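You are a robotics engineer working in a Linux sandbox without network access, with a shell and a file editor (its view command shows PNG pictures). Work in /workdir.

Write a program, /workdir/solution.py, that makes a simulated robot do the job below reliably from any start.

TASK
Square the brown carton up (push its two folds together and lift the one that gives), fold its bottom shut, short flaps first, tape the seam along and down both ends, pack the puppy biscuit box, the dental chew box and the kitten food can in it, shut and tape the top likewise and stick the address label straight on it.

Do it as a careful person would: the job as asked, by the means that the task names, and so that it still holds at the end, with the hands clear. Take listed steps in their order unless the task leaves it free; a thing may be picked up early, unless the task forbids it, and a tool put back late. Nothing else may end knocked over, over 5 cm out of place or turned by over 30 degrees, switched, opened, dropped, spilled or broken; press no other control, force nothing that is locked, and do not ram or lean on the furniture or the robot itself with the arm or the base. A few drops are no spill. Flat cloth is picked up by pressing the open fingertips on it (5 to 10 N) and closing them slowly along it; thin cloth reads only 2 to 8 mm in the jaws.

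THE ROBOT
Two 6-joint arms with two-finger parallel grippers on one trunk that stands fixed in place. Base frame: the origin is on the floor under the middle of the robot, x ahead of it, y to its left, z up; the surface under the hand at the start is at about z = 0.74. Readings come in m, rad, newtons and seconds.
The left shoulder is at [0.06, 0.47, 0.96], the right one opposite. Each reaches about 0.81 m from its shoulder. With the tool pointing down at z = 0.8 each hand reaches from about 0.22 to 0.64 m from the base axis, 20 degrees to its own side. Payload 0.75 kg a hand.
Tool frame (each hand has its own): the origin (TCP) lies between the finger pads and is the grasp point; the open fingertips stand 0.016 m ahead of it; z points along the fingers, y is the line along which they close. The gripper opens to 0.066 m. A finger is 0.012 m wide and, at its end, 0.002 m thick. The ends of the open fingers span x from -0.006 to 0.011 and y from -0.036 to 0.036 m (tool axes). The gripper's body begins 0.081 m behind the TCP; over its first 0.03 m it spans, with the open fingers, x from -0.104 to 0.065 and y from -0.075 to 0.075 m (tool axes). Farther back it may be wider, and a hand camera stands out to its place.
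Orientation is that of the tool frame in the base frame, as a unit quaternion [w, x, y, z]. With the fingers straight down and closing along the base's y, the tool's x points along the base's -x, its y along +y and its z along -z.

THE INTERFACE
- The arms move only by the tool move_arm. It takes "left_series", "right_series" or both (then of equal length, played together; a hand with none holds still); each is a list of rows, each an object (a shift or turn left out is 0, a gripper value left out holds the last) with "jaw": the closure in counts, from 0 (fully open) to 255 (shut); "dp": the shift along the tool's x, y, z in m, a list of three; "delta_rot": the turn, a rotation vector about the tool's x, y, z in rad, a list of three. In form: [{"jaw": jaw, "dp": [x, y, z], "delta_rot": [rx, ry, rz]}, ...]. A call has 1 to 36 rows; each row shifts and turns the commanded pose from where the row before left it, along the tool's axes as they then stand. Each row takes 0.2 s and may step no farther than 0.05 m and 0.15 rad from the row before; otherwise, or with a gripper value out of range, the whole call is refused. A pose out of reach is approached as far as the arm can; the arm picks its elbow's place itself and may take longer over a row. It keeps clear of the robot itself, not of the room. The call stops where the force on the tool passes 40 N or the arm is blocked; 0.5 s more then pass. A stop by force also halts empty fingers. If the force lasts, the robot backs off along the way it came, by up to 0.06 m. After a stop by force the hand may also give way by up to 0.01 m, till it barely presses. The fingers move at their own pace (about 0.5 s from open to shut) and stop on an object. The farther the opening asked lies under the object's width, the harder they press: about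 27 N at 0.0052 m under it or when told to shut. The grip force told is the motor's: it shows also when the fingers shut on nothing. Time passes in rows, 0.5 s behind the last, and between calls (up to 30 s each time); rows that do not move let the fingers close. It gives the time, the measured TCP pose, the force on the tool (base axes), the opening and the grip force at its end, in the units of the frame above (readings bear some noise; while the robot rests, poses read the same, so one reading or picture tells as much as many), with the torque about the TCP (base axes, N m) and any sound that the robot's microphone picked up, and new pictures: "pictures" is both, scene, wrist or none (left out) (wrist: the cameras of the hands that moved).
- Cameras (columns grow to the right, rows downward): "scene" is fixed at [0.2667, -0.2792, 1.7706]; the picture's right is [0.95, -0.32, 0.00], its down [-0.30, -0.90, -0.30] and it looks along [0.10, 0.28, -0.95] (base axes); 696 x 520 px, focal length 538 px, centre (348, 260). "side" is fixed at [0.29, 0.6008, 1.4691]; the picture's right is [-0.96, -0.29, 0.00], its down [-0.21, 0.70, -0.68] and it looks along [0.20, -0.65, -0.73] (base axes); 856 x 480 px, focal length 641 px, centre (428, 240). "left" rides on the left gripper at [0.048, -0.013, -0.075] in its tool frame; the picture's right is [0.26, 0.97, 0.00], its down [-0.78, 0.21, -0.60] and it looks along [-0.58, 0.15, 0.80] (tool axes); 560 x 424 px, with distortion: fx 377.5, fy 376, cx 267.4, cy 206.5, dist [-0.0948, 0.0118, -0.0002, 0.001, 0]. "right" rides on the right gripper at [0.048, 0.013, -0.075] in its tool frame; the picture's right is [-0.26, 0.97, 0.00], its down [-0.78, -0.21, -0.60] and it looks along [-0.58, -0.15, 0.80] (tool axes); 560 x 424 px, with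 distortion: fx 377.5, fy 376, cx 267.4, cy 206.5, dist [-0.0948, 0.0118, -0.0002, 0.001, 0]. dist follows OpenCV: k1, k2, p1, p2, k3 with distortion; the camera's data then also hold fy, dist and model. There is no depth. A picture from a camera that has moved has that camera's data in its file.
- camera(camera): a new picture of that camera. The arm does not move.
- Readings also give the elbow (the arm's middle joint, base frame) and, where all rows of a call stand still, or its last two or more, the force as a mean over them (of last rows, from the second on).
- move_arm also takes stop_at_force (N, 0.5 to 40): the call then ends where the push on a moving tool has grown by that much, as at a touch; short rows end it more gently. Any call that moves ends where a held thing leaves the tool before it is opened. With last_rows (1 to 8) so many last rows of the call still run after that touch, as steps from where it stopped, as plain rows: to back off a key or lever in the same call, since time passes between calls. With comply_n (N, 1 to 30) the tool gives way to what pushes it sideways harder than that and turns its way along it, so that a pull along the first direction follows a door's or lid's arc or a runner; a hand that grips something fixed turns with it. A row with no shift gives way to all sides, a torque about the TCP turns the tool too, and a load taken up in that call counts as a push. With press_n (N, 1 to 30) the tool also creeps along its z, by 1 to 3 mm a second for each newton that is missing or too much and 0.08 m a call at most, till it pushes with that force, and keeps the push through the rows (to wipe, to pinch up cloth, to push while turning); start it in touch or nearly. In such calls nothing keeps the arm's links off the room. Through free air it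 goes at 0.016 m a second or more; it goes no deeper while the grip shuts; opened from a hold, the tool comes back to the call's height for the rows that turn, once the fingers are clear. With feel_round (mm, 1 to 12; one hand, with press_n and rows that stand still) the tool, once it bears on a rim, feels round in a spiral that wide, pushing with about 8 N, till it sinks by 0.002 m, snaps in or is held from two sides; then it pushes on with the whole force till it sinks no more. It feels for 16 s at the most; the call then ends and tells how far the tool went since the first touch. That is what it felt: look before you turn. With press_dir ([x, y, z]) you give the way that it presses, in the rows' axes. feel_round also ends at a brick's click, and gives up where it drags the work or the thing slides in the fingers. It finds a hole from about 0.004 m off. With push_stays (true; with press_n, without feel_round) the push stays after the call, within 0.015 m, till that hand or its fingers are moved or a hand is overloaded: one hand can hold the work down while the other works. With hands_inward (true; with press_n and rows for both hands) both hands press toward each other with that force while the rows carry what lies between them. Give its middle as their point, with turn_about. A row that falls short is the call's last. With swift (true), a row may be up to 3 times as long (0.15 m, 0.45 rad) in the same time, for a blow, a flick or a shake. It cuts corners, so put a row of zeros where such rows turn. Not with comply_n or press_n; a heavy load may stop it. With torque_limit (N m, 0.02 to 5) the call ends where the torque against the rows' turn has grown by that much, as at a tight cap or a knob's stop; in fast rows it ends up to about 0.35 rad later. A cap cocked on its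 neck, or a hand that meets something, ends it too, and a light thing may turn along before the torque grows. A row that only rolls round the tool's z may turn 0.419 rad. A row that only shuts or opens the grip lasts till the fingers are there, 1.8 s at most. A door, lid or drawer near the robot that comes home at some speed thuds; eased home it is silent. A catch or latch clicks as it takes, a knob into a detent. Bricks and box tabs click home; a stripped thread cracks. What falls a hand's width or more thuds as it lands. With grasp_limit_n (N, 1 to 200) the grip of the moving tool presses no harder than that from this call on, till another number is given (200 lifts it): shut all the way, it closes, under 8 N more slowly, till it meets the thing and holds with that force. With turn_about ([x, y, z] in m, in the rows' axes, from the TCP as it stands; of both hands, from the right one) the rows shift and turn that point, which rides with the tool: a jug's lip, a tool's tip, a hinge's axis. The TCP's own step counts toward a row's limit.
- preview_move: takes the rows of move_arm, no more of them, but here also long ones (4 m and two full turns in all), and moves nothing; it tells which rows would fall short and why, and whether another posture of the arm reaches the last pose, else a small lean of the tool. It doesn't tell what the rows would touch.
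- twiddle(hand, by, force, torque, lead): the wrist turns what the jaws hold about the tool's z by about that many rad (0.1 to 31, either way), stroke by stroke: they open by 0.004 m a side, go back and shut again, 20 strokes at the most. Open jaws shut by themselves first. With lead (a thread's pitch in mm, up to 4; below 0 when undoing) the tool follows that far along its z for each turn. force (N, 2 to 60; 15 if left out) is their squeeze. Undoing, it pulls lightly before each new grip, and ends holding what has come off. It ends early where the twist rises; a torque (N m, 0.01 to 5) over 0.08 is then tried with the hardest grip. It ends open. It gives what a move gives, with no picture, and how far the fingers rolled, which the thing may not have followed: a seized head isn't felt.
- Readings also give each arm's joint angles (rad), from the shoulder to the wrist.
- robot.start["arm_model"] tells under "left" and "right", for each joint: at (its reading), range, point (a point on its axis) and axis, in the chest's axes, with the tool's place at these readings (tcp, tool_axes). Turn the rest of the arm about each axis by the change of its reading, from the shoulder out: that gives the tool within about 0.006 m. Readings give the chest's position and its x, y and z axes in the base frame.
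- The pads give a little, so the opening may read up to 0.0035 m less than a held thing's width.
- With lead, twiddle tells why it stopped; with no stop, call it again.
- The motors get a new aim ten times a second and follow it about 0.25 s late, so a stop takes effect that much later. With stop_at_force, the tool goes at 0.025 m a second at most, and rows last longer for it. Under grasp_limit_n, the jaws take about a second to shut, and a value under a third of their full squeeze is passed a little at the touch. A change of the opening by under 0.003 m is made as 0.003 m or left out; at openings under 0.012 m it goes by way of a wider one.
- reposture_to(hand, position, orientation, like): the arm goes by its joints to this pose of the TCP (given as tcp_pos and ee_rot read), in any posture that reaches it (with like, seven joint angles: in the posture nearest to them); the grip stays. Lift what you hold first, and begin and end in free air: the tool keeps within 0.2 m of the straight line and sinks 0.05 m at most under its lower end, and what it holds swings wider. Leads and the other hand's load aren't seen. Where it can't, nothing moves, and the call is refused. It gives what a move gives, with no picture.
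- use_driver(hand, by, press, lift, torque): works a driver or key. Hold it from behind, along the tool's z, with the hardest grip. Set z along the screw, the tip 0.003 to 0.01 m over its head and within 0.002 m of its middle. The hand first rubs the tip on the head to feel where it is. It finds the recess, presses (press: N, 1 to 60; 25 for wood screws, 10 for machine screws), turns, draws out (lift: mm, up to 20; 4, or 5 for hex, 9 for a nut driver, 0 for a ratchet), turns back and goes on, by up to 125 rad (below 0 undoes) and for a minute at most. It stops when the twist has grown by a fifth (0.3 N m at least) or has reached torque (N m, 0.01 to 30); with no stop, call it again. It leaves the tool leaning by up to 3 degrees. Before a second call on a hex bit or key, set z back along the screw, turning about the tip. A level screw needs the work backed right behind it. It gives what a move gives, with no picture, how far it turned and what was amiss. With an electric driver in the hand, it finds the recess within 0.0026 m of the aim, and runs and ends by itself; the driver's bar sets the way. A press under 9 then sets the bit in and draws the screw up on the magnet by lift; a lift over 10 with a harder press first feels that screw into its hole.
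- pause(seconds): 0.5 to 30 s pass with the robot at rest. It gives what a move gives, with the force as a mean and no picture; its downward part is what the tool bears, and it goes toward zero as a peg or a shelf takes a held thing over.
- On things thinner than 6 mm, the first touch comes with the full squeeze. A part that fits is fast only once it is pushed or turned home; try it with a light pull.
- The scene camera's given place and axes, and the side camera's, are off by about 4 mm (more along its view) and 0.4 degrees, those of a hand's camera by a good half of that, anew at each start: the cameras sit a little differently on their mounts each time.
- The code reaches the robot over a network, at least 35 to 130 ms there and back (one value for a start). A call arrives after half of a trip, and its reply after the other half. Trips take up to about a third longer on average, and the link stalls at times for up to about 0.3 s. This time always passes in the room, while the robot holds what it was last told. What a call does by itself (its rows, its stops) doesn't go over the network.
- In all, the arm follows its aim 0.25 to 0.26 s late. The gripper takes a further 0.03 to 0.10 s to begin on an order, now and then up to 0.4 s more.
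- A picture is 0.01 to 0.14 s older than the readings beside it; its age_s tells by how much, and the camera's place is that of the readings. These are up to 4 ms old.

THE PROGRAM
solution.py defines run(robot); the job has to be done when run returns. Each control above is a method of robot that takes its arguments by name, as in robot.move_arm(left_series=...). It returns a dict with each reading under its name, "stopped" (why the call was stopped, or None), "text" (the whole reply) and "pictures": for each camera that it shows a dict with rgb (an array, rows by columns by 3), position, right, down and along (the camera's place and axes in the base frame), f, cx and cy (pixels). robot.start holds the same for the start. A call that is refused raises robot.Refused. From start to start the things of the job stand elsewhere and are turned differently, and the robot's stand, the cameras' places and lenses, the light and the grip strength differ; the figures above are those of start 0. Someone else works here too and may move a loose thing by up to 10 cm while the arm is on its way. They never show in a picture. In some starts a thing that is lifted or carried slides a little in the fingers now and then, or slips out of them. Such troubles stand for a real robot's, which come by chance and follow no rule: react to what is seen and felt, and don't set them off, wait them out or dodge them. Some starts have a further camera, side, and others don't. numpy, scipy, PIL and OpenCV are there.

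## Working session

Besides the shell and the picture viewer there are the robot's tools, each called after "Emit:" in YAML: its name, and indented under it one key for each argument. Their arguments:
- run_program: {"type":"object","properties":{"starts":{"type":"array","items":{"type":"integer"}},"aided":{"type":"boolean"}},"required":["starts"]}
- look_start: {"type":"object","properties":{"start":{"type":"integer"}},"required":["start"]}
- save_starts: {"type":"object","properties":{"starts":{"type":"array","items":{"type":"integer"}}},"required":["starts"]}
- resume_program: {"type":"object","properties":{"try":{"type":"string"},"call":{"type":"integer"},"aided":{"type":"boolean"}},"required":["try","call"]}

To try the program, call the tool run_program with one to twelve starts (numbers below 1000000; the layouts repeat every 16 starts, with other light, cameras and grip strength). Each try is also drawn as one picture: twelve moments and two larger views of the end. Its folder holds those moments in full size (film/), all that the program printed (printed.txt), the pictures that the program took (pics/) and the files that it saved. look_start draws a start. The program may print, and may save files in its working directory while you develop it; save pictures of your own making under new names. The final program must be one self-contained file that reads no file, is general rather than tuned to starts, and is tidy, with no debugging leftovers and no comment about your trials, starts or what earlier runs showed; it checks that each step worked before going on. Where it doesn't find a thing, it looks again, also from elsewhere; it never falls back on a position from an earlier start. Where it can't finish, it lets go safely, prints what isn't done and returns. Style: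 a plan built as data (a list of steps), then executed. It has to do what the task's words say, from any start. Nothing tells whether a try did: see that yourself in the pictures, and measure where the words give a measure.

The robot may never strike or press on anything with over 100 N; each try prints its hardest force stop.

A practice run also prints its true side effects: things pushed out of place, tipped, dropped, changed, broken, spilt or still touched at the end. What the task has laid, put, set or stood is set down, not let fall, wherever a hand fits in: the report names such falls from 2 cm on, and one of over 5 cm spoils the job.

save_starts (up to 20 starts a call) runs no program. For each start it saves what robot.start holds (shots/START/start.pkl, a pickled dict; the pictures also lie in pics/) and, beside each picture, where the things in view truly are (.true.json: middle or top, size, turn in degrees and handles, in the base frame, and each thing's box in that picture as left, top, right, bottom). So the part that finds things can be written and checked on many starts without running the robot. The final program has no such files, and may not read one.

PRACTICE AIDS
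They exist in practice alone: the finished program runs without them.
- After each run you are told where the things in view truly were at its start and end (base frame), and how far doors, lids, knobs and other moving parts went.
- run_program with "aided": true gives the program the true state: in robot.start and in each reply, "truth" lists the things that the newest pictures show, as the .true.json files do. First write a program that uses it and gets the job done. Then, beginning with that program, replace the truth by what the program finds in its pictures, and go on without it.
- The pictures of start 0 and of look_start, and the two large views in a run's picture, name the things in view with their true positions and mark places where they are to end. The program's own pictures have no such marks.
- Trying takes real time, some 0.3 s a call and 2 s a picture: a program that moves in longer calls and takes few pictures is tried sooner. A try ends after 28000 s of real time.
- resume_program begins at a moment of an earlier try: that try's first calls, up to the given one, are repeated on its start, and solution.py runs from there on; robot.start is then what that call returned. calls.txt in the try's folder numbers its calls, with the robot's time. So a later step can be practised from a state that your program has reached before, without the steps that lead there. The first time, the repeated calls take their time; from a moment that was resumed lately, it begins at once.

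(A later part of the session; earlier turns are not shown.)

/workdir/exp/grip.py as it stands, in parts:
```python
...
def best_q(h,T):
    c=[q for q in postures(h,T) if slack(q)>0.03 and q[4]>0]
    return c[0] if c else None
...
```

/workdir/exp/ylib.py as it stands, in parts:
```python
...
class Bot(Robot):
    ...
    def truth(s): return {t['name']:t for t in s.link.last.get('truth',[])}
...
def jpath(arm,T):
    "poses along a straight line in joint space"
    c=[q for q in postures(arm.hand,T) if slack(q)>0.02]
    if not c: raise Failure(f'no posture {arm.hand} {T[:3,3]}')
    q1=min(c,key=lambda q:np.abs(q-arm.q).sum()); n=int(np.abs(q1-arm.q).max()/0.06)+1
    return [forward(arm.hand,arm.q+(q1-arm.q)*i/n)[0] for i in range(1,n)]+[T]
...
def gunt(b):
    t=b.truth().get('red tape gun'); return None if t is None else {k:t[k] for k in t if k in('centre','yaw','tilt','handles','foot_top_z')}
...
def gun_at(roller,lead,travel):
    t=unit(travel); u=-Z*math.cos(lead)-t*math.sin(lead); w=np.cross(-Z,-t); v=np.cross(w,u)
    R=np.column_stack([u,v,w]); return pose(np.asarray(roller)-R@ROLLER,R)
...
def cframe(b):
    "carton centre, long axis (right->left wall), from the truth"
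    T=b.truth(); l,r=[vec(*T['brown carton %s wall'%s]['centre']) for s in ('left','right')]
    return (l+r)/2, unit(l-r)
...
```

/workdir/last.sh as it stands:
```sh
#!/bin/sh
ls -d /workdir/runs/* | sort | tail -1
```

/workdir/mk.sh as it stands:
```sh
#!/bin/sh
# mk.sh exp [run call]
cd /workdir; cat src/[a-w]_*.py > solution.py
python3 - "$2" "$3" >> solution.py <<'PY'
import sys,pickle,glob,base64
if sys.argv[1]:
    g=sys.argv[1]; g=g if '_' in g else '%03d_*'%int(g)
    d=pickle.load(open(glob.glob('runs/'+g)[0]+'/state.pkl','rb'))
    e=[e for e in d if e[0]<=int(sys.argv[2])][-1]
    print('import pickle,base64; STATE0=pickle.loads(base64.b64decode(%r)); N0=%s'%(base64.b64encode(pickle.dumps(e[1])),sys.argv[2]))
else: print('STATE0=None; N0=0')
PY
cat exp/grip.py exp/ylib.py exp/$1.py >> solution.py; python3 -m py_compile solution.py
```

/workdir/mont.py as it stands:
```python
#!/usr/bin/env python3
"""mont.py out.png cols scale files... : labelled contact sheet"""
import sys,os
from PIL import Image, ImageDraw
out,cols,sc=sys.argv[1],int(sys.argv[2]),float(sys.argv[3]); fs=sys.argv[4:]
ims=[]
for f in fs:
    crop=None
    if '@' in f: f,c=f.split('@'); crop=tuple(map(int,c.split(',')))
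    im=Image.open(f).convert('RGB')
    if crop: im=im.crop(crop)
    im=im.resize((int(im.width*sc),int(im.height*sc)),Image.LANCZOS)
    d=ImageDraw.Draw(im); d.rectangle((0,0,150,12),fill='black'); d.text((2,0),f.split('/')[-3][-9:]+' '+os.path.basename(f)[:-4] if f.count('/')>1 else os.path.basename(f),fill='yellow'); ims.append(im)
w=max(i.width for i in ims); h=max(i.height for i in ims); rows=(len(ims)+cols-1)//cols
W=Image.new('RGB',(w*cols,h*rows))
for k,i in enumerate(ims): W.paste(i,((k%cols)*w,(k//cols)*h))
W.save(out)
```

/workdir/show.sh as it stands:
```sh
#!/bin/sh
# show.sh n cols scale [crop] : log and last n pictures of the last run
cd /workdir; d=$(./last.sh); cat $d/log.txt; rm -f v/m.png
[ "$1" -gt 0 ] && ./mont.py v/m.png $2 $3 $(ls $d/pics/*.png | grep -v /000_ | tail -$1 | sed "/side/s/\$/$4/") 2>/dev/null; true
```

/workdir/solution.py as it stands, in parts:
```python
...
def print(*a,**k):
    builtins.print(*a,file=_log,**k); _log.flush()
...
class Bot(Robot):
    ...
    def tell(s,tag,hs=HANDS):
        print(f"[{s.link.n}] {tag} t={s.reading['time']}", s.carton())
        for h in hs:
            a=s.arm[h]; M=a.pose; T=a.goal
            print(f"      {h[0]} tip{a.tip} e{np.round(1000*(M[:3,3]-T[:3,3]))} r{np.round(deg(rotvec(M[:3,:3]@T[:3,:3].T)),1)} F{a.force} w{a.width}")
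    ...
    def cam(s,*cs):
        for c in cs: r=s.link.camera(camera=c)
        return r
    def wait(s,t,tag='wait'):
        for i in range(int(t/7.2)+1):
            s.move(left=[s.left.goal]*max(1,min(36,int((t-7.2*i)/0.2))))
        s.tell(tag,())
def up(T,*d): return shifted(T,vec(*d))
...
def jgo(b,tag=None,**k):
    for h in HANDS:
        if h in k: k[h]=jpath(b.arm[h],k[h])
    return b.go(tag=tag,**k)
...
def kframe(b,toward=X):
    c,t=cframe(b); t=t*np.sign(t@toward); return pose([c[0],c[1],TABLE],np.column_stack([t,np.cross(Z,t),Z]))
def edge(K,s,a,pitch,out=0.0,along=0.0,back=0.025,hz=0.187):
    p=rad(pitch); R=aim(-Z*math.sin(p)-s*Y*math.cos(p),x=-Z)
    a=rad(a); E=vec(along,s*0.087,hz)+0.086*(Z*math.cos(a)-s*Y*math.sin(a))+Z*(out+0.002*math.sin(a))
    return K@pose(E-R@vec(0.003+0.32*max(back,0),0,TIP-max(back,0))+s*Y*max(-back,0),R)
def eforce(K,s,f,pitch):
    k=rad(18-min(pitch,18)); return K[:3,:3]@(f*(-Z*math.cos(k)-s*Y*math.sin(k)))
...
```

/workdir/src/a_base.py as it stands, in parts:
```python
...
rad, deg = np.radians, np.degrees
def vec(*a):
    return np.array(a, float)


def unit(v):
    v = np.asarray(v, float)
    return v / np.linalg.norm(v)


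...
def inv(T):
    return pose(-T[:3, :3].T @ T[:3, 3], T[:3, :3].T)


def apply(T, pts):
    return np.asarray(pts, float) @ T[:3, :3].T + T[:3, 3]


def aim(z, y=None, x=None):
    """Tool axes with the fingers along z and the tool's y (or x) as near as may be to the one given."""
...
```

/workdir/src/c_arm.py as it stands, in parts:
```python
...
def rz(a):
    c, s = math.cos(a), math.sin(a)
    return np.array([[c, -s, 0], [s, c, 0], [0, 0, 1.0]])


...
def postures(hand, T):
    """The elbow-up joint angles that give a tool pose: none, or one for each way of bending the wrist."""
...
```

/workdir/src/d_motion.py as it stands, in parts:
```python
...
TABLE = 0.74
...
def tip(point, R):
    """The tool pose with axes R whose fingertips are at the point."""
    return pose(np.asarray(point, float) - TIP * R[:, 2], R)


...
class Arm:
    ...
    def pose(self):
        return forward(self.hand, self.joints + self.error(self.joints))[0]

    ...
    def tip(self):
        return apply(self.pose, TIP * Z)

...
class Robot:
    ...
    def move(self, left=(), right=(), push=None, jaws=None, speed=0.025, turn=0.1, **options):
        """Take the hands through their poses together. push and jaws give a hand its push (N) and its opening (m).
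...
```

Emit:
resume_program:
  try: "runs/060_start0"
  call: 134
  aided: true

```text
start 0: the program ran to its end; ended at 404 s after 27 calls; force stops 0; side effects: wj carton back bottom is still touched; picture: runs/065_start0/film.png
truly, at the start (base frame, m): brown carton middle [0.46, -0.113, 0.742], turned -90.0 degrees; puppy biscuit box middle [0.445, 0.137, 0.759], turned -86.0 degrees; brown carton inside top [0.415, -0.113, 0.828], turned -90.0 degrees; dental chew box middle [0.316, 0.192, 0.756], turned 68.0 degrees; kitten food can middle [0.369, 0.095, 0.759], turned -88.0 degrees; address label middle [0.575, 0.147, 0.815], turned -90.0 degrees; brown carton left bottom flap middle [0.37, -0.077, 0.749], turned to 0.0 degrees (shut 90.0, open 0.0); brown carton front bottom flap middle [0.366, -0.113, 0.742], turned to 0.0 degrees (shut 90.0, open 0.0); brown carton left wall middle [0.46, -0.077, 0.749], turned to 2.0 degrees (shut 90.0, open 0.0); orange ball middle [0.327, 0.301, 0.762], turned -90.0 degrees; brown carton back bottom flap middle [0.366, -0.282, 0.752], turned to 0.0 degrees (shut 90.0, open 0.0); blue ball middle [0.389, 0.301, 0.762], turned -90.0 degrees; brown carton back wall middle [0.46, -0.282, 0.752], turned to 178.0 degrees (shut 90.0, open 0.0); brown carton left top flap middle [0.55, -0.077, 0.749], turned to 0.0 degrees (shut 90.0, open 0.0); brown carton front top flap middle [0.554, -0.113, 0.742], turned to 0.0 degrees (shut 90.0, open 0.0); thumb nut middle [0.47, 0.27, 0.747], turned -90.0 degrees
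truly, at the end (base frame, m): brown carton middle [0.385, -0.2, 0.876], turned -21.0 degrees; puppy biscuit box middle [0.434, 0.099, 0.759], turned -87.0 degrees; dental chew box middle [0.316, 0.192, 0.756], turned 68.0 degrees; kitten food can middle [0.369, 0.095, 0.759], turned -88.0 degrees; address label middle [0.575, 0.147, 0.815], turned -90.0 degrees; brown carton back bottom flap middle [0.426, -0.073, 0.942], turned to 69.9 degrees (shut 90.0, open 0.0); brown carton front bottom flap middle [0.385, -0.2, 0.97], turned to -0.4 degrees (shut 90.0, open 0.0); brown carton left bottom flap middle [0.34, -0.088, 0.924], turned to 89.3 degrees (shut 90.0, open 0.0); brown carton right bottom flap middle [0.486, -0.147, 0.925], turned to 87.8 degrees (shut 90.0, open 0.0); brown carton back wall middle [0.441, -0.036, 0.876], turned to 87.9 degrees (shut 90.0, open 0.0); brown carton left wall middle [0.299, -0.074, 0.876], turned to 92.1 degrees (shut 90.0, open 0.0); brown carton right wall middle [0.527, -0.161, 0.876], turned to 92.1 degrees (shut 90.0, open 0.0); brown carton front top flap middle [0.385, -0.2, 0.783], turned to -0.3 degrees (shut 90.0, open 0.0); brown carton back top flap middle [0.439, -0.04, 0.783], turned to 5.8 degrees (shut 90.0, open 0.0); brown carton left top flap middle [0.299, -0.074, 0.786], turned to -0.0 degrees (shut 90.0, open 0.0); brown carton right top flap middle [0.526, -0.162, 0.786], turned to 0.0 degrees (shut 90.0, open 0.0)
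truly, parts that move: brown carton left bottom flap turns from 90 (shut) to 0 (open) degrees: 0 at the start, 0 to 101.6 on the way, 89.3 at the end; brown carton front bottom flap turns from 90 (shut) to 0 (open) degrees: 0 at the start, -0.4 to 0.1 on the way, -0.4 at the end; brown carton left wall turns from 90 (shut) to 0 (open) degrees: 2 at the start, 2 to 92.2 on the way, 92.1 at the end; brown carton back bottom flap turns from 90 (shut) to 0 (open) degrees: 0 at the start, -1.4 to 69.9 on the way, 69.9 at the end; brown carton back wall turns from 90 (shut) to 0 (open) degrees: 178 at the start, 87.8 to 178 on the way, 87.9 at the end; brown carton left top flap turns from 90 (shut) to 0 (open) degrees: 0 at the start, 0 to 0 on the way, -0 at the end; brown carton front top flap turns from 90 (shut) to 0 (open) degrees: 0 at the start, -0.8 to 6.5 on the way, -0.3 at the end; brown carton right bottom flap turns from 90 (shut) to 0 (open) degrees: 79.5 at the start, 79.4 to 101.4 on the way, 87.8 at the end
```

```bash
cd /workdir; ./show.sh 2 2 1 @150,0,720,400 | grep -v "^      "
```

```text
[138] pinched t=353.2 C[0.403, -0.205, 0.876] yaw-1.0 tilt89 bw=92.3 lbf=79.6 lw=87.7 rbf=79.4 rw=87.7 
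[139] place t=355.5 C[0.377, -0.205, 0.878] yaw-20.0 tilt91 bw=92.3 lbf=79.6 lw=87.7 rbf=79.4 rw=87.7 
[141] off t=358.4 C[0.376, -0.206, 0.876] yaw-20.0 tilt90 bw=92.3 lbf=79.5 lw=87.7 rbf=79.4 rw=87.7 
[[ 0.938  0.346  0.     0.409]
 [-0.346  0.938  0.    -0.126]
 [-0.    -0.     1.     0.74 ]
 [ 0.     0.     0.     1.   ]]
[148] jam t=378.5 C[0.378, -0.22, 0.876] yaw-20.0 tilt90 bbf=13.8 btf=-7.6 bw=90.1 ftf=6.3 lbf=79.5 lw=89.9 rbf=79.9 rw=89.9 
[151] far t=390.0 C[0.377, -0.221, 0.876] yaw-20.0 tilt90 bbf=15.0 btf=-7.8 bw=90.2 ftf=6.4 lbf=80.2 lw=89.8 rbf=101.4 rw=89.8 
[152] up t=391.7 C[0.377, -0.218, 0.876] yaw-20.0 tilt90 bbf=16.8 btf=-6.2 bw=90.4 ftf=4.7 lbf=80.3 lw=89.6 rbf=82.6 rw=89.6 
[154] near t=395.6 C[0.379, -0.214, 0.876] yaw-20.0 tilt90 bbf=20.8 btf=-3.2 bw=90.0 lbf=100.5 lw=90.0 rbf=83.0 rw=90.0 
[156] past t=398.2 C[0.383, -0.204, 0.876] yaw-21.0 tilt90 bbf=54.3 btf=3.2 bw=87.8 lbf=101.6 lw=92.2 rbf=85.9 rw=92.2 
FAIL the left arm cannot reach [ 0.411 -0.12   0.956]
```

View /workdir/v/m.png

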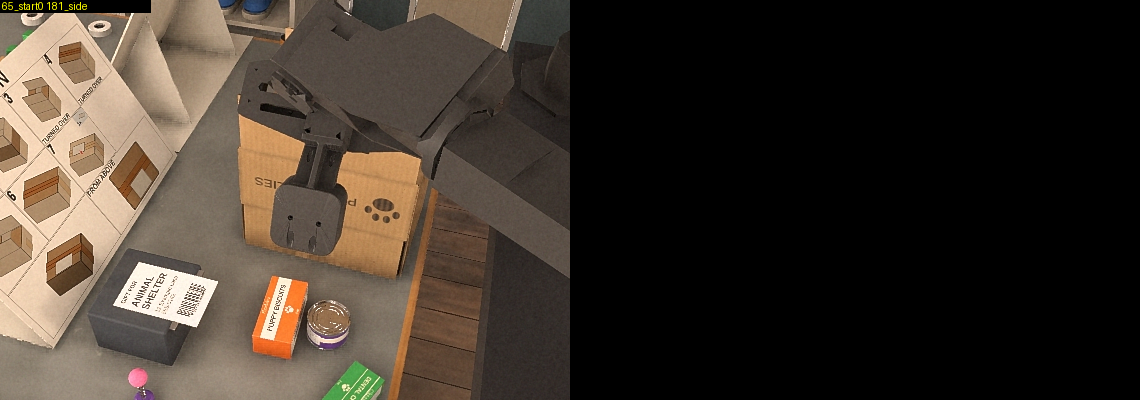

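```bash
cd /workdir; tail -1 runs/065_start0/calls.txt; cat > exp/e50.py <<'E'
def main(b):
    K=kframe(b); print(K)
    def go(h,s,rows,tag,al=0):
        for a,p,f,k in rows: b.go(**{h:edge(K,s,a,p,back=k,along=al)},push={h:eforce(K,s,f,p)},speed=0.005)
        b.tell(tag,(h,))
    go('left',1,((50,15,0,.02),(25,15,0,.03)),'off'); b.go(left=edge(K,1,30,15,out=0.02,along=-0.07))
    K=kframe(b)
    go('left',1,((45,10,5,.025),(55,12,7,.02),(65,22,6,.015),(78,32,6,0.008),(90,40,7,0.0)),'shut',-0.07); b.wait(5)
    go('left',1,((78,32,2,0.008),(65,22,0,.015),(50,15,0,.02),(35,15,0,.02)),'off',-0.07); b.go(left=up(b.left.goal,0,0.1,0.03))
    K=kframe(b)
    jgo(b,right=edge(K,-1,0,4,out=0.04)); b.go(right=edge(K,-1,0,4),speed=0.006)
    go('right',-1,((0,4,6,.025),(12,4,12,.025),(24,4,11,.025),(35,4,10,.025)),'35'); 
    go('right',-1,((45,4,8,.02),(55,20,7,.012),(65,30,6,.005)),'65'); b.cam('side')
    go('right',-1,((78,38,6,-0.005),(90,45,7,-0.012)),'shut'); b.wait(5)
    go('right',-1,((78,35,2,0.0),(65,22,0,.005),(50,15,0,.01),(35,15,0,.01)),'off'); b.go('',right=up(b.right.goal,0,-0.1,0.03))
    b.cam('side')
E
./mk.sh e50 65 999; sed -i 's/N0=999/N0=160/' solution.py
```

```text
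161 404.1 s move_arm
```

Emit:
resume_program:
  try: "runs/065_start0"
  call: 161
  aided: true

```text
start 0: the program ran to its end; ended at 436 s after 15 calls; force stops 0; side effects: none; picture: runs/066_start0/film.png
truly, at the start (base frame, m): brown carton middle [0.46, -0.113, 0.742], turned -90.0 degrees; puppy biscuit box middle [0.445, 0.137, 0.759], turned -86.0 degrees; brown carton inside top [0.415, -0.113, 0.828], turned -90.0 degrees; dental chew box middle [0.316, 0.192, 0.756], turned 68.0 degrees; kitten food can middle [0.369, 0.095, 0.759], turned -88.0 degrees; address label middle [0.575, 0.147, 0.815], turned -90.0 degrees; brown carton left bottom flap middle [0.37, -0.077, 0.749], turned to 0.0 degrees (shut 90.0, open 0.0); brown carton front bottom flap middle [0.366, -0.113, 0.742], turned to 0.0 degrees (shut 90.0, open 0.0); brown carton left wall middle [0.46, -0.077, 0.749], turned to 2.0 degrees (shut 90.0, open 0.0); orange ball middle [0.327, 0.301, 0.762], turned -90.0 degrees; brown carton back bottom flap middle [0.366, -0.282, 0.752], turned to 0.0 degrees (shut 90.0, open 0.0); blue ball middle [0.389, 0.301, 0.762], turned -90.0 degrees; brown carton back wall middle [0.46, -0.282, 0.752], turned to 178.0 degrees (shut 90.0, open 0.0); brown carton left top flap middle [0.55, -0.077, 0.749], turned to 0.0 degrees (shut 90.0, open 0.0); brown carton front top flap middle [0.554, -0.113, 0.742], turned to 0.0 degrees (shut 90.0, open 0.0); thumb nut middle [0.47, 0.27, 0.747], turned -90.0 degrees
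truly, at the end (base frame, m): brown carton middle [0.387, -0.175, 0.876], turned -23.0 degrees; puppy biscuit box middle [0.434, 0.099, 0.759], turned -87.0 degrees; brown carton inside top [0.42, -0.095, 0.921], turned -23.0 degrees; dental chew box middle [0.316, 0.192, 0.756], turned 68.0 degrees; kitten food can middle [0.369, 0.095, 0.759], turned -88.0 degrees; address label middle [0.575, 0.147, 0.815], turned -90.0 degrees; brown carton front bottom flap middle [0.387, -0.176, 0.97], turned to -0.4 degrees (shut 90.0, open 0.0); brown carton back bottom flap middle [0.441, -0.046, 0.955], turned to 49.9 degrees (shut 90.0, open 0.0); brown carton left bottom flap middle [0.348, -0.065, 0.925], turned to 87.2 degrees (shut 90.0, open 0.0); brown carton right bottom flap middle [0.493, -0.125, 0.925], turned to 87.3 degrees (shut 90.0, open 0.0); brown carton left wall middle [0.308, -0.048, 0.876], turned to 89.9 degrees (shut 90.0, open 0.0); brown carton back wall middle [0.454, -0.015, 0.876], turned to 90.1 degrees (shut 90.0, open 0.0); brown carton right wall middle [0.533, -0.142, 0.876], turned to 89.9 degrees (shut 90.0, open 0.0); brown carton left top flap middle [0.308, -0.048, 0.787], turned to -0.0 degrees (shut 90.0, open 0.0); brown carton back top flap middle [0.453, -0.017, 0.783], turned to 2.2 degrees (shut 90.0, open 0.0); brown carton right top flap middle [0.533, -0.142, 0.787], turned to 0.0 degrees (shut 90.0, open 0.0)
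truly, parts that move: brown carton left bottom flap turns from 90 (shut) to 0 (open) degrees: 0 at the start, 0 to 101.6 on the way, 87.2 at the end; brown carton front bottom flap turns from 90 (shut) to 0 (open) degrees: 0 at the start, -0.4 to 0.1 on the way, -0.4 at the end; brown carton left wall turns from 90 (shut) to 0 (open) degrees: 2 at the start, 2 to 92.2 on the way, 89.9 at the end; brown carton back bottom flap turns from 90 (shut) to 0 (open) degrees: 0 at the start, -1.4 to 87.3 on the way, 49.9 at the end; brown carton back wall turns from 90 (shut) to 0 (open) degrees: 178 at the start, 87.8 to 178 on the way, 90.1 at the end; brown carton left top flap turns from 90 (shut) to 0 (open) degrees: 0 at the start, 0 to 0 on the way, -0 at the end; brown carton front top flap turns from 90 (shut) to 0 (open) degrees: 0 at the start, -0.8 to 6.5 on the way, 0 at the end; brown carton right bottom flap turns from 90 (shut) to 0 (open) degrees: 79.5 at the start, 79.4 to 101.4 on the way, 87.3 at the end
```

```bash
cd /workdir; ./show.sh 2 2 1 @150,0,720,400 | grep -v "^      "
```

```text
[[ 0.934  0.358  0.     0.412]
 [-0.358  0.934  0.    -0.117]
 [-0.    -0.     1.     0.74 ]
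 [ 0.     0.     0.     1.   ]]
[162] off t=407.9 C[0.386, -0.199, 0.876] yaw-21.0 tilt90 bbf=34.6 btf=1.6 bw=89.3 lbf=86.9 lw=90.7 rbf=84.7 rw=90.7 
[168] shut t=416.6 C[0.387, -0.175, 0.876] yaw-23.0 tilt90 bbf=86.9 btf=4.4 bw=89.5 lbf=96.8 lw=90.5 rbf=89.5 rw=90.5 
[169] wait t=422.3 C[0.387, -0.175, 0.876] yaw-23.0 tilt90 bbf=87.3 btf=4.4 bw=89.5 lbf=97.6 lw=90.5 rbf=89.6 rw=90.5 
[173] off t=428.2 C[0.387, -0.175, 0.876] yaw-23.0 tilt90 bbf=49.9 btf=2.2 bw=90.1 lbf=87.2 lw=89.9 rbf=87.3 rw=89.9 
   TXT 175 right hand out of reach, approached as far as the arm can: row 27 (row 27: the arm can't take that pose from this posture; short by 0.005 m and 0.087 rad)
[175] STOP fell short t=436.1 C[0.387, -0.175, 0.876] yaw-23.0 tilt90 bbf=49.9 btf=2.2 bw=90.1 lbf=87.2 lw=89.9 rbf=87.3 rw=89.9 
FAIL fell shortls: cannot access '/workdir/runs/066_start0/pics/*.png': No such file or directory
```

View /workdir/v/m.png

```text
The path /workdir/v/m.png does not exist. Please provide a valid path.
```

```bash
cd /workdir; tail -1 runs/066_start0/calls.txt; sed -i 's/c=\[q for q in postures(arm.hand,T) if slack(q)>0.02\]/c=[q for q in postures(arm.hand,T) if slack(q)>0.02 and q[4]>0]/' exp/ylib.py
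cat >> exp/ylib.py <<'E'
def getgun(b):
    G=pose([0.382,-0.541,0.769],rz(rad(5)))
    t=rad(15); H=pose([0.056,0,-0.009],aim(vec(math.sin(t),0,-math.cos(t)),x=-X)); T=G@H
    jgo(b,None,right=up(T,0,0,0.2),jaws={'right':0.04}); b.go(right=up(T,0,0,0.05)); b.go(right=T,speed=0.012)
    b.go(jaws={'right':0},right=[T]*6)
    b.right.load=(0.2,apply(inv(H),[0.12,0.02,0])); b.go(right=up(T,0,0,0.01),speed=0.005)
    b.right.load=(0.45,apply(inv(H),[0.12,0.02,0])); b.go(right=up(T,0,0,0.04),speed=0.005); b.wait(1)
    b.go('lift',right=up(T,0,0.02,0.16),speed=0.01); b.wait(1)
    b.go('turn',right=gun_at([0.5,-0.38,0.82],0,-X)@H,speed=0.012,turn=0.06); b.wait(1)
    b.cam('side'); g=gunt(b); print(g)
    return g
E
cat > exp/e51.py <<'E'
def main(b):
    K=kframe(b); print(K)
    def go(h,s,rows,tag,al=0):
        for a,p,f,k in rows: b.go(**{h:edge(K,s,a,p,back=k,along=al)},push={h:eforce(K,s,f,p)},speed=0.005)
        b.tell(tag,(h,))
    jgo(b,right=edge(K,-1,0,4,out=0.04)); print(b.right.q); b.go(right=edge(K,-1,0,4),speed=0.006)
    go('right',-1,((0,4,6,.025),(12,4,12,.025),(24,4,11,.025),(35,4,10,.025)),'35'); 
    go('right',-1,((45,4,8,.02),(55,20,7,.012),(65,30,6,.005)),'65'); b.cam('side')
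    go('right',-1,((78,38,6,-0.005),(90,45,7,-0.012)),'shut'); b.wait(5)
    go('right',-1,((78,35,2,0.0),(65,22,0,.005),(50,15,0,.01),(35,15,0,.01)),'off'); b.go('',right=up(b.right.goal,0,-0.2,0.03))
    b.cam('side')
    g=getgun(b); print(b.right.pose)
E
./mk.sh e51 66 174
```

```text
176 436.1 s move_arm
```

Emit:
resume_program:
  try: "runs/066_start0"
  call: 175
  aided: true

```text
start 0: the program ran to its end; ended at 509 s after 33 calls; force stops 0; side effects: wj gun is still touched; picture: runs/067_start0/film.png
truly, at the start (base frame, m): brown carton middle [0.46, -0.113, 0.742], turned -90.0 degrees; puppy biscuit box middle [0.445, 0.137, 0.759], turned -86.0 degrees; brown carton inside top [0.415, -0.113, 0.828], turned -90.0 degrees; dental chew box middle [0.316, 0.192, 0.756], turned 68.0 degrees; kitten food can middle [0.369, 0.095, 0.759], turned -88.0 degrees; address label middle [0.575, 0.147, 0.815], turned -90.0 degrees; brown carton left bottom flap middle [0.37, -0.077, 0.749], turned to 0.0 degrees (shut 90.0, open 0.0); brown carton front bottom flap middle [0.366, -0.113, 0.742], turned to 0.0 degrees (shut 90.0, open 0.0); brown carton left wall middle [0.46, -0.077, 0.749], turned to 2.0 degrees (shut 90.0, open 0.0); orange ball middle [0.327, 0.301, 0.762], turned -90.0 degrees; brown carton back bottom flap middle [0.366, -0.282, 0.752], turned to 0.0 degrees (shut 90.0, open 0.0); blue ball middle [0.389, 0.301, 0.762], turned -90.0 degrees; brown carton back wall middle [0.46, -0.282, 0.752], turned to 178.0 degrees (shut 90.0, open 0.0); brown carton left top flap middle [0.55, -0.077, 0.749], turned to 0.0 degrees (shut 90.0, open 0.0); brown carton front top flap middle [0.554, -0.113, 0.742],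 turned to 0.0 degrees (shut 90.0, open 0.0); thumb nut middle [0.47, 0.27, 0.747], turned -90.0 degrees
truly, at the end (base frame, m): brown carton middle [0.367, -0.215, 0.876], turned -23.0 degrees; puppy biscuit box middle [0.434, 0.099, 0.759], turned -87.0 degrees; brown carton inside top [0.401, -0.135, 0.921], turned -23.0 degrees; dental chew box middle [0.316, 0.192, 0.756], turned 68.0 degrees; kitten food can middle [0.369, 0.095, 0.759], turned -88.0 degrees; address label middle [0.575, 0.147, 0.815], turned -90.0 degrees; red tape gun middle [0.548, -0.371, 0.96], turned 89.0 degrees; brown carton back bottom flap middle [0.423, -0.08, 0.96], turned to 40.1 degrees (shut 90.0, open 0.0); brown carton left bottom flap middle [0.328, -0.104, 0.925], turned to 87.5 degrees (shut 90.0, open 0.0); brown carton back wall middle [0.434, -0.055, 0.876], turned to 90.1 degrees (shut 90.0, open 0.0); brown carton left wall middle [0.288, -0.088, 0.876], turned to 89.9 degrees (shut 90.0, open 0.0); brown carton right bottom flap middle [0.473, -0.165, 0.925], turned to 87.4 degrees (shut 90.0, open 0.0); brown carton right wall middle [0.513, -0.181, 0.876], turned to 89.9 degrees (shut 90.0, open 0.0); brown carton front bottom flap middle [0.38, -0.184, 0.954], turned to 51.7 degrees (shut 90.0, open 0.0); brown carton back top flap middle [0.434, -0.055, 0.783], turned to -0.0 degrees (shut 90.0, open 0.0); brown carton right top flap middle [0.513, -0.182, 0.787], turned to 0.0 degrees (shut 90.0, open 0.0)
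truly, parts that move: brown carton left bottom flap turns from 90 (shut) to 0 (open) degrees: 0 at the start, 0 to 97.6 on the way, 87.5 at the end; brown carton front bottom flap turns from 90 (shut) to 0 (open) degrees: 0 at the start, -0.4 to 90.3 on the way, 51.7 at the end; brown carton left wall turns from 90 (shut) to 0 (open) degrees: 2 at the start, 2 to 92.1 on the way, 89.9 at the end; brown carton back bottom flap turns from 90 (shut) to 0 (open) degrees: 0 at the start, 0 to 87.3 on the way, 40.1 at the end; brown carton back wall turns from 90 (shut) to 0 (open) degrees: 178 at the start, 87.9 to 178 on the way, 90.1 at the end; brown carton left top flap turns from 90 (shut) to 0 (open) degrees: 0 at the start, 0 to 0 on the way, -0 at the end; brown carton front top flap turns from 90 (shut) to 0 (open) degrees: 0 at the start, -0.3 to 11.7 on the way, 1.2 at the end; brown carton right bottom flap turns from 90 (shut) to 0 (open) degrees: 87.8 at the start, 84.7 to 90 on the way, 87.4 at the end
```

```bash
cd /workdir; ./show.sh 3 3 0.8 @150,0,720,400 | grep -v "^      "
```

```text
[[ 0.923  0.385  0.     0.42 ]
 [-0.385  0.923  0.    -0.095]
 [-0.    -0.     1.     0.74 ]
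 [ 0.     0.     0.     1.   ]]
[ 0.441 -0.05   2.287  2.113  0.895 -2.4  ]
[182] 35 t=456.4 C[0.383, -0.185, 0.876] yaw-23.0 tilt90 bbf=49.8 bw=90.1 fbf=42.8 ftf=7.0 lbf=87.2 lw=89.9 rbf=87.3 rw=89.9 
[185] 65 t=460.1 C[0.38, -0.191, 0.875] yaw-23.0 tilt89 bbf=49.8 bw=90.1 fbf=59.4 ftf=8.8 lbf=88.0 lw=89.9 rbf=87.9 rw=89.9 
[188] shut t=463.1 C[0.373, -0.207, 0.872] yaw-23.0 tilt83 bbf=49.8 bw=90.1 fbf=90.3 ftf=11.6 lbf=90.0 lw=89.9 rbf=90.0 rw=89.9 
[189] wait t=468.8 C[0.374, -0.207, 0.872] yaw-23.0 tilt83 bbf=49.8 bw=90.1 fbf=90.3 ftf=11.7 lbf=90.0 lw=89.9 rbf=90.0 rw=89.9 
[193] off t=474.7 C[0.367, -0.215, 0.876] yaw-23.0 tilt90 bbf=40.1 bw=90.1 fbf=51.7 lbf=87.5 lw=89.9 rbf=87.4 rw=89.9 
[194]  t=477.1 C[0.367, -0.215, 0.876] yaw-23.0 tilt90 bbf=40.1 bw=90.1 fbf=51.7 lbf=87.5 lw=89.9 rbf=87.4 rw=89.9 
[202] wait t=494.1 C[0.367, -0.215, 0.876] yaw-23.0 tilt90 bbf=40.1 bw=90.1 fbf=51.7 lbf=87.5 lw=89.9 rbf=87.4 rw=89.9 
[203] lift t=497.4 C[0.367, -0.215, 0.876] yaw-23.0 tilt90 bbf=40.1 bw=90.1 fbf=51.7 lbf=87.5 lw=89.9 rbf=87.4 rw=89.9 
[204] wait t=499.0 C[0.367, -0.215, 0.876] yaw-23.0 tilt90 bbf=40.1 bw=90.1 fbf=51.7 lbf=87.5 lw=89.9 rbf=87.4 rw=89.9 
[205] turn t=506.8 C[0.367, -0.215, 0.876] yaw-23.0 tilt90 bbf=40.1 bw=90.1 fbf=51.7 lbf=87.5 lw=89.9 rbf=87.4 rw=89.9 
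[206] wait t=508.5 C[0.367, -0.215, 0.876] yaw-23.0 tilt90 bbf=40.1 bw=90.1 fbf=51.7 lbf=87.5 lw=89.9 rbf=87.4 rw=89.9 
{'centre': [0.548, -0.371, 0.96], 'yaw': 89.0, 'tilt': 110, 'foot_top_z': [0.805, 1.115], 'handles': [[0.53, -0.402, 1.048]]}
[[-0.013  1.    -0.002  0.531]
 [ 0.258  0.006  0.966 -0.373]
 [ 0.966  0.012 -0.258  1.007]
 [ 0.     0.     0.     1.   ]]
```

View /workdir/v/m.png

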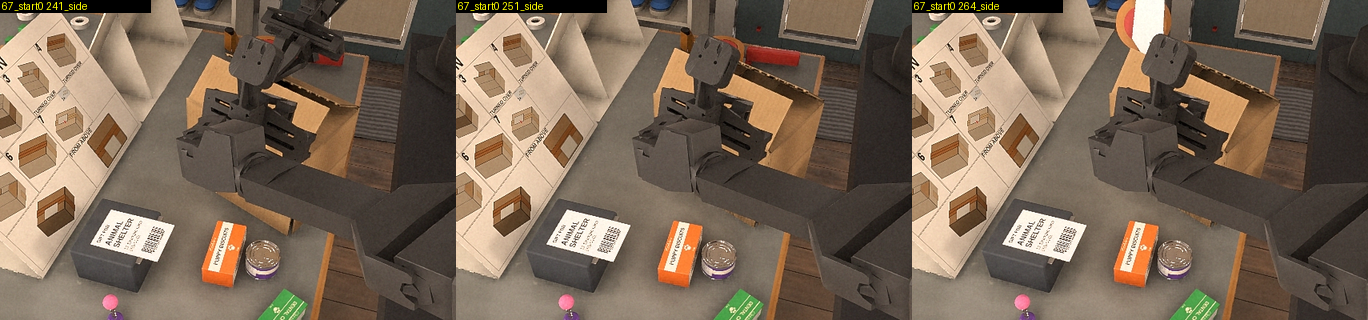

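```bash
cd /workdir; tail -1 runs/067_start0/calls.txt; cat >> exp/ylib.py <<'E'
def gunpose(b):
    "gun frame from the truth's handle and centre, given that it only turns about the tool's y"
    g=gunt(b); T=b.right.pose; h=apply(inv(T),g['handles'][0]); c=apply(inv(T),g['centre'])
    d=c-h; u=unit([d[0],0,d[2]]); v=Y*np.sign(d[1]); H=inv(pose(h*vec(1,0,1),np.column_stack([u,v,np.cross(u,v)])))
    return H,d
E
cat > exp/e52.py <<'E'
def main(b):
    print(b.link.start.keys()); K=kframe(b); print(K)
    u=unit([0,0.335,-0.942]); G=pose([0.530,-0.402,1.048],np.column_stack([u,X,np.cross(u,X)]))
    H=inv(G)@b.right.pose; b.mem['H']=H; print(H)
    def hold(z,y=0.0,x=-0.095): return K@tip([x,y,z],aim(X-Z,x=Z))
    print(best_q('left',hold(0.27)),best_q('left',hold(0.19)))
    b.go(left=up(b.left.goal,-0.05,0.05,0.03))
    jgo(b,'over',left=hold(0.29,0.007),jaws={'left':0.066})
    b.go('on',left=hold(0.25,0.007),speed=0.006)
    for z,f in ((0.235,5),(0.22,9),(0.205,12),(0.192,15),(0.192,20)): b.go(f'{z}',left=hold(z,0.007*(z-0.192)/0.06),push={'left':-f*Z},speed=0.004)
    b.cam('side','left')
    K=kframe(b); t=-K[:3,0]
    g=lambda x,z,l: gun_at(apply(K,[x,0,z]),rad(l),t)@H
    for x,z,l in ((0.16,0.14,0),(0.137,0.14,0),(0.137,0.2,0),(0.1,0.2,10),(-0.12,0.2,30),(-0.137,0.14,45),(-0.137,0.14,60)): print(x,z,l,postures('right',g(x,z,l))[:1])
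    b.go('near',right=g(0.17,0.14,0),speed=0.012,turn=0.06); b.cam('side','left','scene')
E
./mk.sh e52 67 207
```

```text
208 508.6 s camera
```

Emit:
resume_program:
  try: "runs/067_start0"
  call: 208
  aided: true

```text
start 0: the program crashed; ended at 509 s after 0 calls; force stops 0; side effects: wj gun is still touched; picture: runs/068_start0/film.png
truly, at the start (base frame, m): brown carton middle [0.46, -0.113, 0.742], turned -90.0 degrees; puppy biscuit box middle [0.445, 0.137, 0.759], turned -86.0 degrees; brown carton inside top [0.415, -0.113, 0.828], turned -90.0 degrees; dental chew box middle [0.316, 0.192, 0.756], turned 68.0 degrees; kitten food can middle [0.369, 0.095, 0.759], turned -88.0 degrees; address label middle [0.575, 0.147, 0.815], turned -90.0 degrees; brown carton left bottom flap middle [0.37, -0.077, 0.749], turned to 0.0 degrees (shut 90.0, open 0.0); brown carton front bottom flap middle [0.366, -0.113, 0.742], turned to 0.0 degrees (shut 90.0, open 0.0); brown carton left wall middle [0.46, -0.077, 0.749], turned to 2.0 degrees (shut 90.0, open 0.0); orange ball middle [0.327, 0.301, 0.762], turned -90.0 degrees; brown carton back bottom flap middle [0.366, -0.282, 0.752], turned to 0.0 degrees (shut 90.0, open 0.0); blue ball middle [0.389, 0.301, 0.762], turned -90.0 degrees; brown carton back wall middle [0.46, -0.282, 0.752], turned to 178.0 degrees (shut 90.0, open 0.0); brown carton left top flap middle [0.55, -0.077, 0.749], turned to 0.0 degrees (shut 90.0, open 0.0); brown carton front top flap middle [0.554, -0.113, 0.742], turned to 0.0 degrees (shut 90.0, open 0.0); thumb nut middle [0.47, 0.27, 0.747], turned -90.0 degrees
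truly, at the end (base frame, m): brown carton middle [0.367, -0.215, 0.876], turned -23.0 degrees; puppy biscuit box middle [0.434, 0.099, 0.759], turned -87.0 degrees; brown carton inside top [0.401, -0.135, 0.921], turned -23.0 degrees; dental chew box middle [0.316, 0.192, 0.756], turned 68.0 degrees; kitten food can middle [0.369, 0.095, 0.759], turned -88.0 degrees; address label middle [0.575, 0.147, 0.815], turned -90.0 degrees; red tape gun middle [0.548, -0.371, 0.96], turned 89.0 degrees; brown carton back bottom flap middle [0.423, -0.08, 0.96], turned to 40.1 degrees (shut 90.0, open 0.0); brown carton left bottom flap middle [0.328, -0.104, 0.925], turned to 87.5 degrees (shut 90.0, open 0.0); brown carton back wall middle [0.434, -0.055, 0.876], turned to 90.1 degrees (shut 90.0, open 0.0); brown carton left wall middle [0.288, -0.088, 0.876], turned to 89.9 degrees (shut 90.0, open 0.0); brown carton right bottom flap middle [0.473, -0.165, 0.925], turned to 87.4 degrees (shut 90.0, open 0.0); brown carton right wall middle [0.513, -0.181, 0.876], turned to 89.9 degrees (shut 90.0, open 0.0); brown carton front bottom flap middle [0.38, -0.184, 0.954], turned to 51.7 degrees (shut 90.0, open 0.0); brown carton back top flap middle [0.434, -0.055, 0.783], turned to -0.0 degrees (shut 90.0, open 0.0); brown carton right top flap middle [0.513, -0.182, 0.787], turned to 0.0 degrees (shut 90.0, open 0.0)
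truly, parts that move: brown carton left bottom flap turns from 90 (shut) to 0 (open) degrees: 0 at the start, 0 to 90 on the way, 87.5 at the end; brown carton front bottom flap turns from 90 (shut) to 0 (open) degrees: 0 at the start, -0.4 to 90.3 on the way, 51.7 at the end; brown carton left wall turns from 90 (shut) to 0 (open) degrees: 2 at the start, 2 to 89.9 on the way, 89.9 at the end; brown carton back bottom flap turns from 90 (shut) to 0 (open) degrees: 0 at the start, 0 to 49.9 on the way, 40.1 at the end; brown carton back wall turns from 90 (shut) to 0 (open) degrees: 178 at the start, 90.1 to 178 on the way, 90.1 at the end; brown carton left top flap turns from 90 (shut) to 0 (open) degrees: 0 at the start, 0 to 0 on the way, -0 at the end; brown carton front top flap turns from 90 (shut) to 0 (open) degrees: 0 at the start, 0 to 11.7 on the way, 1.2 at the end; brown carton right bottom flap turns from 90 (shut) to 0 (open) degrees: 87.3 at the start, 87.3 to 90 on the way, 87.4 at the end
Traceback (most recent call last):
  File "solution.py", line 434, in run
    try: main(Bot(robot))
         ~~~~^^^^^^^^^^^^
  File "solution.py", line 506, in main
    print(b.link.start.keys()); K=kframe(b); print(K)
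                                  ~~~~~~^^^
  File "solution.py", line 482, in kframe
    c,t=cframe(b); t=t*np.sign(t@toward); return pose([c[0],c[1],TABLE],np.column_stack([t,np.cross(Z,t),Z]))
        ~~~~~~^^^
  File "solution.py", line 455, in cframe
    T=b.truth(); l,r=[vec(*T['brown carton %s wall'%s]['centre']) for s in ('left','right')]
                           ~^^^^^^^^^^^^^^^^^^^^^^^^^^
KeyError: 'brown carton right wall'
```

```bash
cd /workdir; ./show.sh 3 3 0.75
```

```text
dict_keys(['stopped', 'text', 'time', 'left_tcp_pos', 'left_ee_rot', 'left_wrist_force', 'left_moment', 'left_width', 'left_finger_force', 'left_joint angles', 'left_elbow', 'right_tcp_pos', 'right_ee_rot', 'right_wrist_force', 'right_moment', 'right_width', 'right_finger_force', 'right_joint angles', 'right_elbow', 'chest position', 'chest axes', 'taken', 'truth', 'pictures', 'arm_model'])
```

View /workdir/v/m.png

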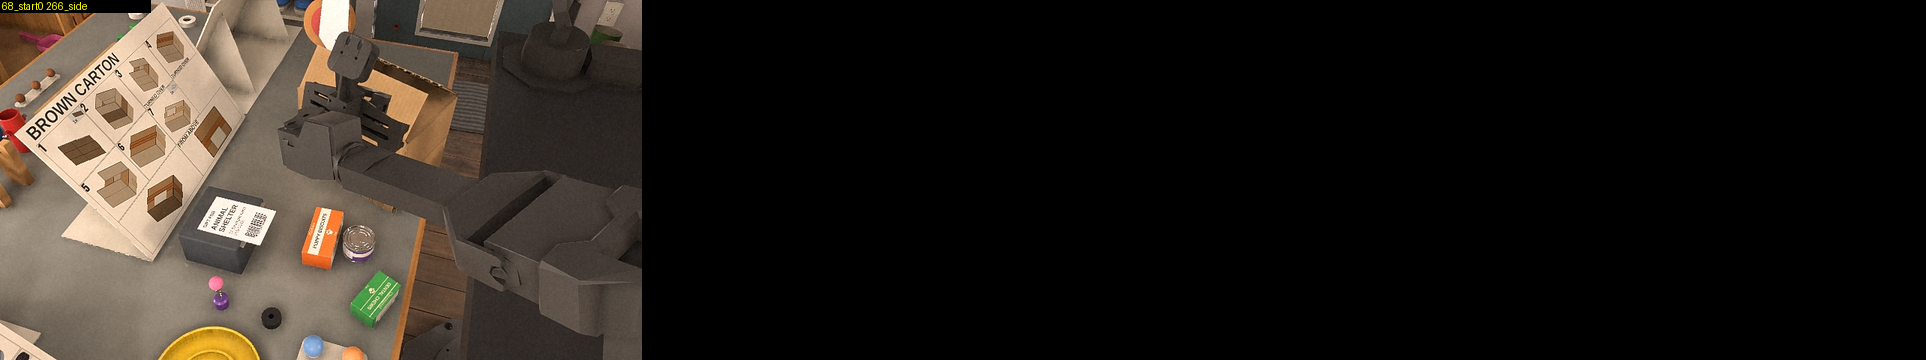

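```bash
cd /workdir; cat >> exp/ylib.py <<'E'
def kframe(b,toward=X):
    T=b.truth()
    if not all('brown carton %s wall'%s in T for s in ('left','right')): b.move(); T=b.truth()
    if all('brown carton %s wall'%s in T for s in ('left','right')): c,t=cframe(b)
    else:
        f=T['brown carton']; t=rz(rad(f['yaw']))@X; c=vec(*f['centre']); m=np.cross(Z,t)
        o=[vec(*v['centre']) for k,v in T.items() if k.startswith('brown carton ') and ('back' in k or 'left' in k or 'right' in k) and 'centre' in v][0]
        c=c+m*0.087*np.sign((o-c)@m)
    t=t*np.sign(t@toward); return pose([c[0],c[1],TABLE],np.column_stack([t,np.cross(Z,t),Z]))
E
sed -i 's/print(b.link.start.keys()); //' exp/e52.py; ./mk.sh e52 67 207
```

```text
(no output)
```

Emit:
resume_program:
  try: "runs/067_start0"
  call: 208
  aided: true

```text
start 0: the program ran to its end; ended at 531 s after 14 calls; force stops 0; side effects: wj carton back is still touched; wj carton left bottom is still touched; wj carton back bottom is still touched; wj gun is still touched; picture: runs/069_start0/film.png
truly, at the start (base frame, m): brown carton middle [0.46, -0.113, 0.742], turned -90.0 degrees; puppy biscuit box middle [0.445, 0.137, 0.759], turned -86.0 degrees; brown carton inside top [0.415, -0.113, 0.828], turned -90.0 degrees; dental chew box middle [0.316, 0.192, 0.756], turned 68.0 degrees; kitten food can middle [0.369, 0.095, 0.759], turned -88.0 degrees; address label middle [0.575, 0.147, 0.815], turned -90.0 degrees; brown carton left bottom flap middle [0.37, -0.077, 0.749], turned to 0.0 degrees (shut 90.0, open 0.0); brown carton front bottom flap middle [0.366, -0.113, 0.742], turned to 0.0 degrees (shut 90.0, open 0.0); brown carton left wall middle [0.46, -0.077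, 0.749], turned to 2.0 degrees (shut 90.0, open 0.0); orange ball middle [0.327, 0.301, 0.762], turned -90.0 degrees; brown carton back bottom flap middle [0.366, -0.282, 0.752], turned to 0.0 degrees (shut 90.0, open 0.0); blue ball middle [0.389, 0.301, 0.762], turned -90.0 degrees; brown carton back wall middle [0.46, -0.282, 0.752], turned to 178.0 degrees (shut 90.0, open 0.0); brown carton left top flap middle [0.55, -0.077, 0.749], turned to 0.0 degrees (shut 90.0, open 0.0); brown carton front top flap middle [0.554, -0.113, 0.742], turned to 0.0 degrees (shut 90.0, open 0.0); thumb nut middle [0.47, 0.27, 0.747], turned -90.0 degrees
truly, at the end (base frame, m): brown carton middle [0.37, -0.256, 0.876], turned -14.0 degrees; puppy biscuit box middle [0.434, 0.099, 0.759], turned -87.0 degrees; brown carton inside top [0.391, -0.172, 0.921], turned -14.0 degrees; dental chew box middle [0.316, 0.192, 0.756], turned 68.0 degrees; kitten food can middle [0.369, 0.095, 0.759], turned -88.0 degrees; address label middle [0.575, 0.147, 0.815], turned -90.0 degrees; brown carton left bottom flap middle [0.315, -0.152, 0.924], turned to 88.5 degrees (shut 90.0, open 0.0); red tape gun middle [0.607, -0.227, 1.028], turned 25.0 degrees; brown carton left wall middle [0.274, -0.141, 0.876], turned to 89.8 degrees (shut 90.0, open 0.0); brown carton back bottom flap middle [0.405, -0.12, 0.955], turned to 50.0 degrees (shut 90.0, open 0.0); brown carton back wall middle [0.414, -0.088, 0.876], turned to 90.2 degrees (shut 90.0, open 0.0); brown carton front bottom flap middle [0.378, -0.223, 0.954], turned to 51.9 degrees (shut 90.0, open 0.0); brown carton left top flap middle [0.274, -0.142, 0.786], turned to -0.0 degrees (shut 90.0, open 0.0); brown carton right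 bottom flap middle [0.468, -0.192, 0.925], turned to 87.4 degrees (shut 90.0, open 0.0); brown carton back top flap middle [0.415, -0.083, 0.783], turned to -6.7 degrees (shut 90.0, open 0.0); brown carton right wall middle [0.51, -0.202, 0.876], turned to 89.8 degrees (shut 90.0, open 0.0)
truly, parts that move: brown carton left bottom flap turns from 90 (shut) to 0 (open) degrees: 0 at the start, 0 to 88.5 on the way, 88.5 at the end; brown carton front bottom flap turns from 90 (shut) to 0 (open) degrees: 0 at the start, 0 to 58.9 on the way, 51.9 at the end; brown carton left wall turns from 90 (shut) to 0 (open) degrees: 2 at the start, 2 to 89.9 on the way, 89.8 at the end; brown carton back bottom flap turns from 90 (shut) to 0 (open) degrees: 0 at the start, 0 to 52.5 on the way, 50 at the end; brown carton back wall turns from 90 (shut) to 0 (open) degrees: 178 at the start, 90.1 to 178 on the way, 90.2 at the end; brown carton left top flap turns from 90 (shut) to 0 (open) degrees: 0 at the start, 0 to 0 on the way, -0 at the end; brown carton front top flap turns from 90 (shut) to 0 (open) degrees: 0 at the start, 0 to 1.8 on the way, 1.8 at the end; brown carton right bottom flap turns from 90 (shut) to 0 (open) degrees: 87.4 at the start, 87.2 to 87.8 on the way, 87.4 at the end
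```

```bash
cd /workdir; ./show.sh 3 3 0.75 @150,0,720,480
```

```text
[[ 0.924  0.382  0.     0.4  ]
 [-0.382  0.924  0.    -0.135]
 [-0.    -0.     1.     0.74 ]
 [ 0.     0.     0.     1.   ]]
[[-0.824 -0.009  0.566  0.049]
 [-0.013  1.    -0.002  0.001]
 [-0.566 -0.009 -0.824 -0.014]
 [ 0.     0.     0.     1.   ]]
[-1.355  0.615  0.981  0.695  1.135  2.01 ] [-1.355  0.663  1.166  0.786  0.963  1.829]
[209] over t=517.7 C[0.372, -0.225, 0.876] yaw-20.0 tilt90 bbf=44.7 bw=90.3 fbf=51.1 lbf=87.5 lw=89.7 rbf=87.2 rw=89.7 
      l tip[ 0.314 -0.093  1.03 ] e[-1. -1. -0.] r[-0.2  0.2 -0.4] F[-1.8  6.  -1.3] w0.066
[210] on t=519.8 C[0.372, -0.225, 0.876] yaw-20.0 tilt90 bbf=44.7 bw=90.3 fbf=51.1 lbf=87.5 lw=89.7 rbf=87.2 rw=89.7 
      l tip[ 0.314 -0.091  0.99 ] e[-1.  1. -0.] r[0.1 0.  0.2] F[-0.4 -0.2  1.4] w0.066
[211] 0.235 t=521.2 C[0.372, -0.23, 0.876] yaw-19.0 tilt90 bbf=44.7 bw=90.3 fbf=58.9 ftf=1.6 lbf=88.1 lw=89.7 rbf=87.8 rw=89.7 
      l tip[ 0.313 -0.091  0.965] e[ -2.   3. -10.] r[1.  0.7 0.1] F[1.2 1.1 2.3] w0.0658
[212] 0.22 t=522.7 C[0.371, -0.24, 0.876] yaw-16.0 tilt90 bbf=52.5 bw=90.2 fbf=51.9 ftf=1.8 lbf=87.5 lw=89.8 rbf=87.6 rw=89.8 
      l tip[ 0.311 -0.09   0.939] e[ -2.   5. -20.] r[2.3 1.  0.1] F[ 0.4 -0.4  1.2] w0.066
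[213] 0.205 t=524.1 C[0.371, -0.25, 0.876] yaw-14.0 tilt90 bbf=50.2 btf=-2.6 bw=90.2 fbf=51.9 lbf=88.3 lw=89.8 rbf=87.4 rw=89.8 
      l tip[ 0.313 -0.09   0.927] e[ -1.   6. -17.] r[2.2 0.9 0.6] F[0.5 1.6 9. ] w0.066
[214] 0.192 t=525.7 C[0.37, -0.256, 0.876] yaw-14.0 tilt90 bbf=50.1 btf=-6.3 bw=90.2 fbf=51.9 lbf=88.0 lw=89.8 rbf=87.4 rw=89.8 
      l tip[ 0.31  -0.095  0.927] e[-2.  3. -5.] r[ 1.4 -0.1 -0.6] F[-1.4  2.6 18.5] w0.066
[215] 0.192 t=526.7 C[0.37, -0.256, 0.876] yaw-14.0 tilt90 bbf=50.0 btf=-6.7 bw=90.2 fbf=51.9 lbf=88.4 lw=89.8 rbf=87.4 rw=89.8 
      l tip[ 0.311 -0.095  0.926] e[-2.  3. -6.] r[ 1.4 -0.4 -0.5] F[-0.5 -1.1 26.4] w0.066
0.16 0.14 0 [array([0.214, 0.481, 1.141, 0.933, 1.162, 1.791])]
0.137 0.14 0 [array([0.236, 0.403, 1.268, 0.946, 1.116, 1.763])]
0.137 0.2 0 [array([0.236, 0.403, 1.067, 0.88 , 1.239, 1.934])]
0.1 0.2 10 [array([0.343, 0.115, 1.48 , 0.856, 0.982, 1.776])]
-0.12 0.2 30 [array([ 1.302, -0.45 ,  2.147, -0.611,  0.487, -3.052])]
-0.137 0.14 45 [array([ 1.67 , -0.28 ,  2.367, -1.516,  0.721, -2.143])]
-0.137 0.14 60 [array([ 1.87 , -0.067,  2.386, -1.681,  1.023, -2.003])]
[218] near t=530.8 C[0.37, -0.256, 0.876] yaw-14.0 tilt90 bbf=50.0 btf=-6.7 bw=90.2 fbf=51.9 lbf=88.5 lw=89.8 rbf=87.4 rw=89.8 
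      l tip[ 0.311 -0.095  0.926] e[-2.  3. -6.] r[ 1.4 -0.5 -0.6] F[ 0.3 -1.2 25.3] w0.066
      r tip[ 0.594 -0.197  1.065] e[-0. -1.  4.] r[ 0.6 -0.4  0. ] F[-6.6 -0.6 -5.4] w0.0218
```

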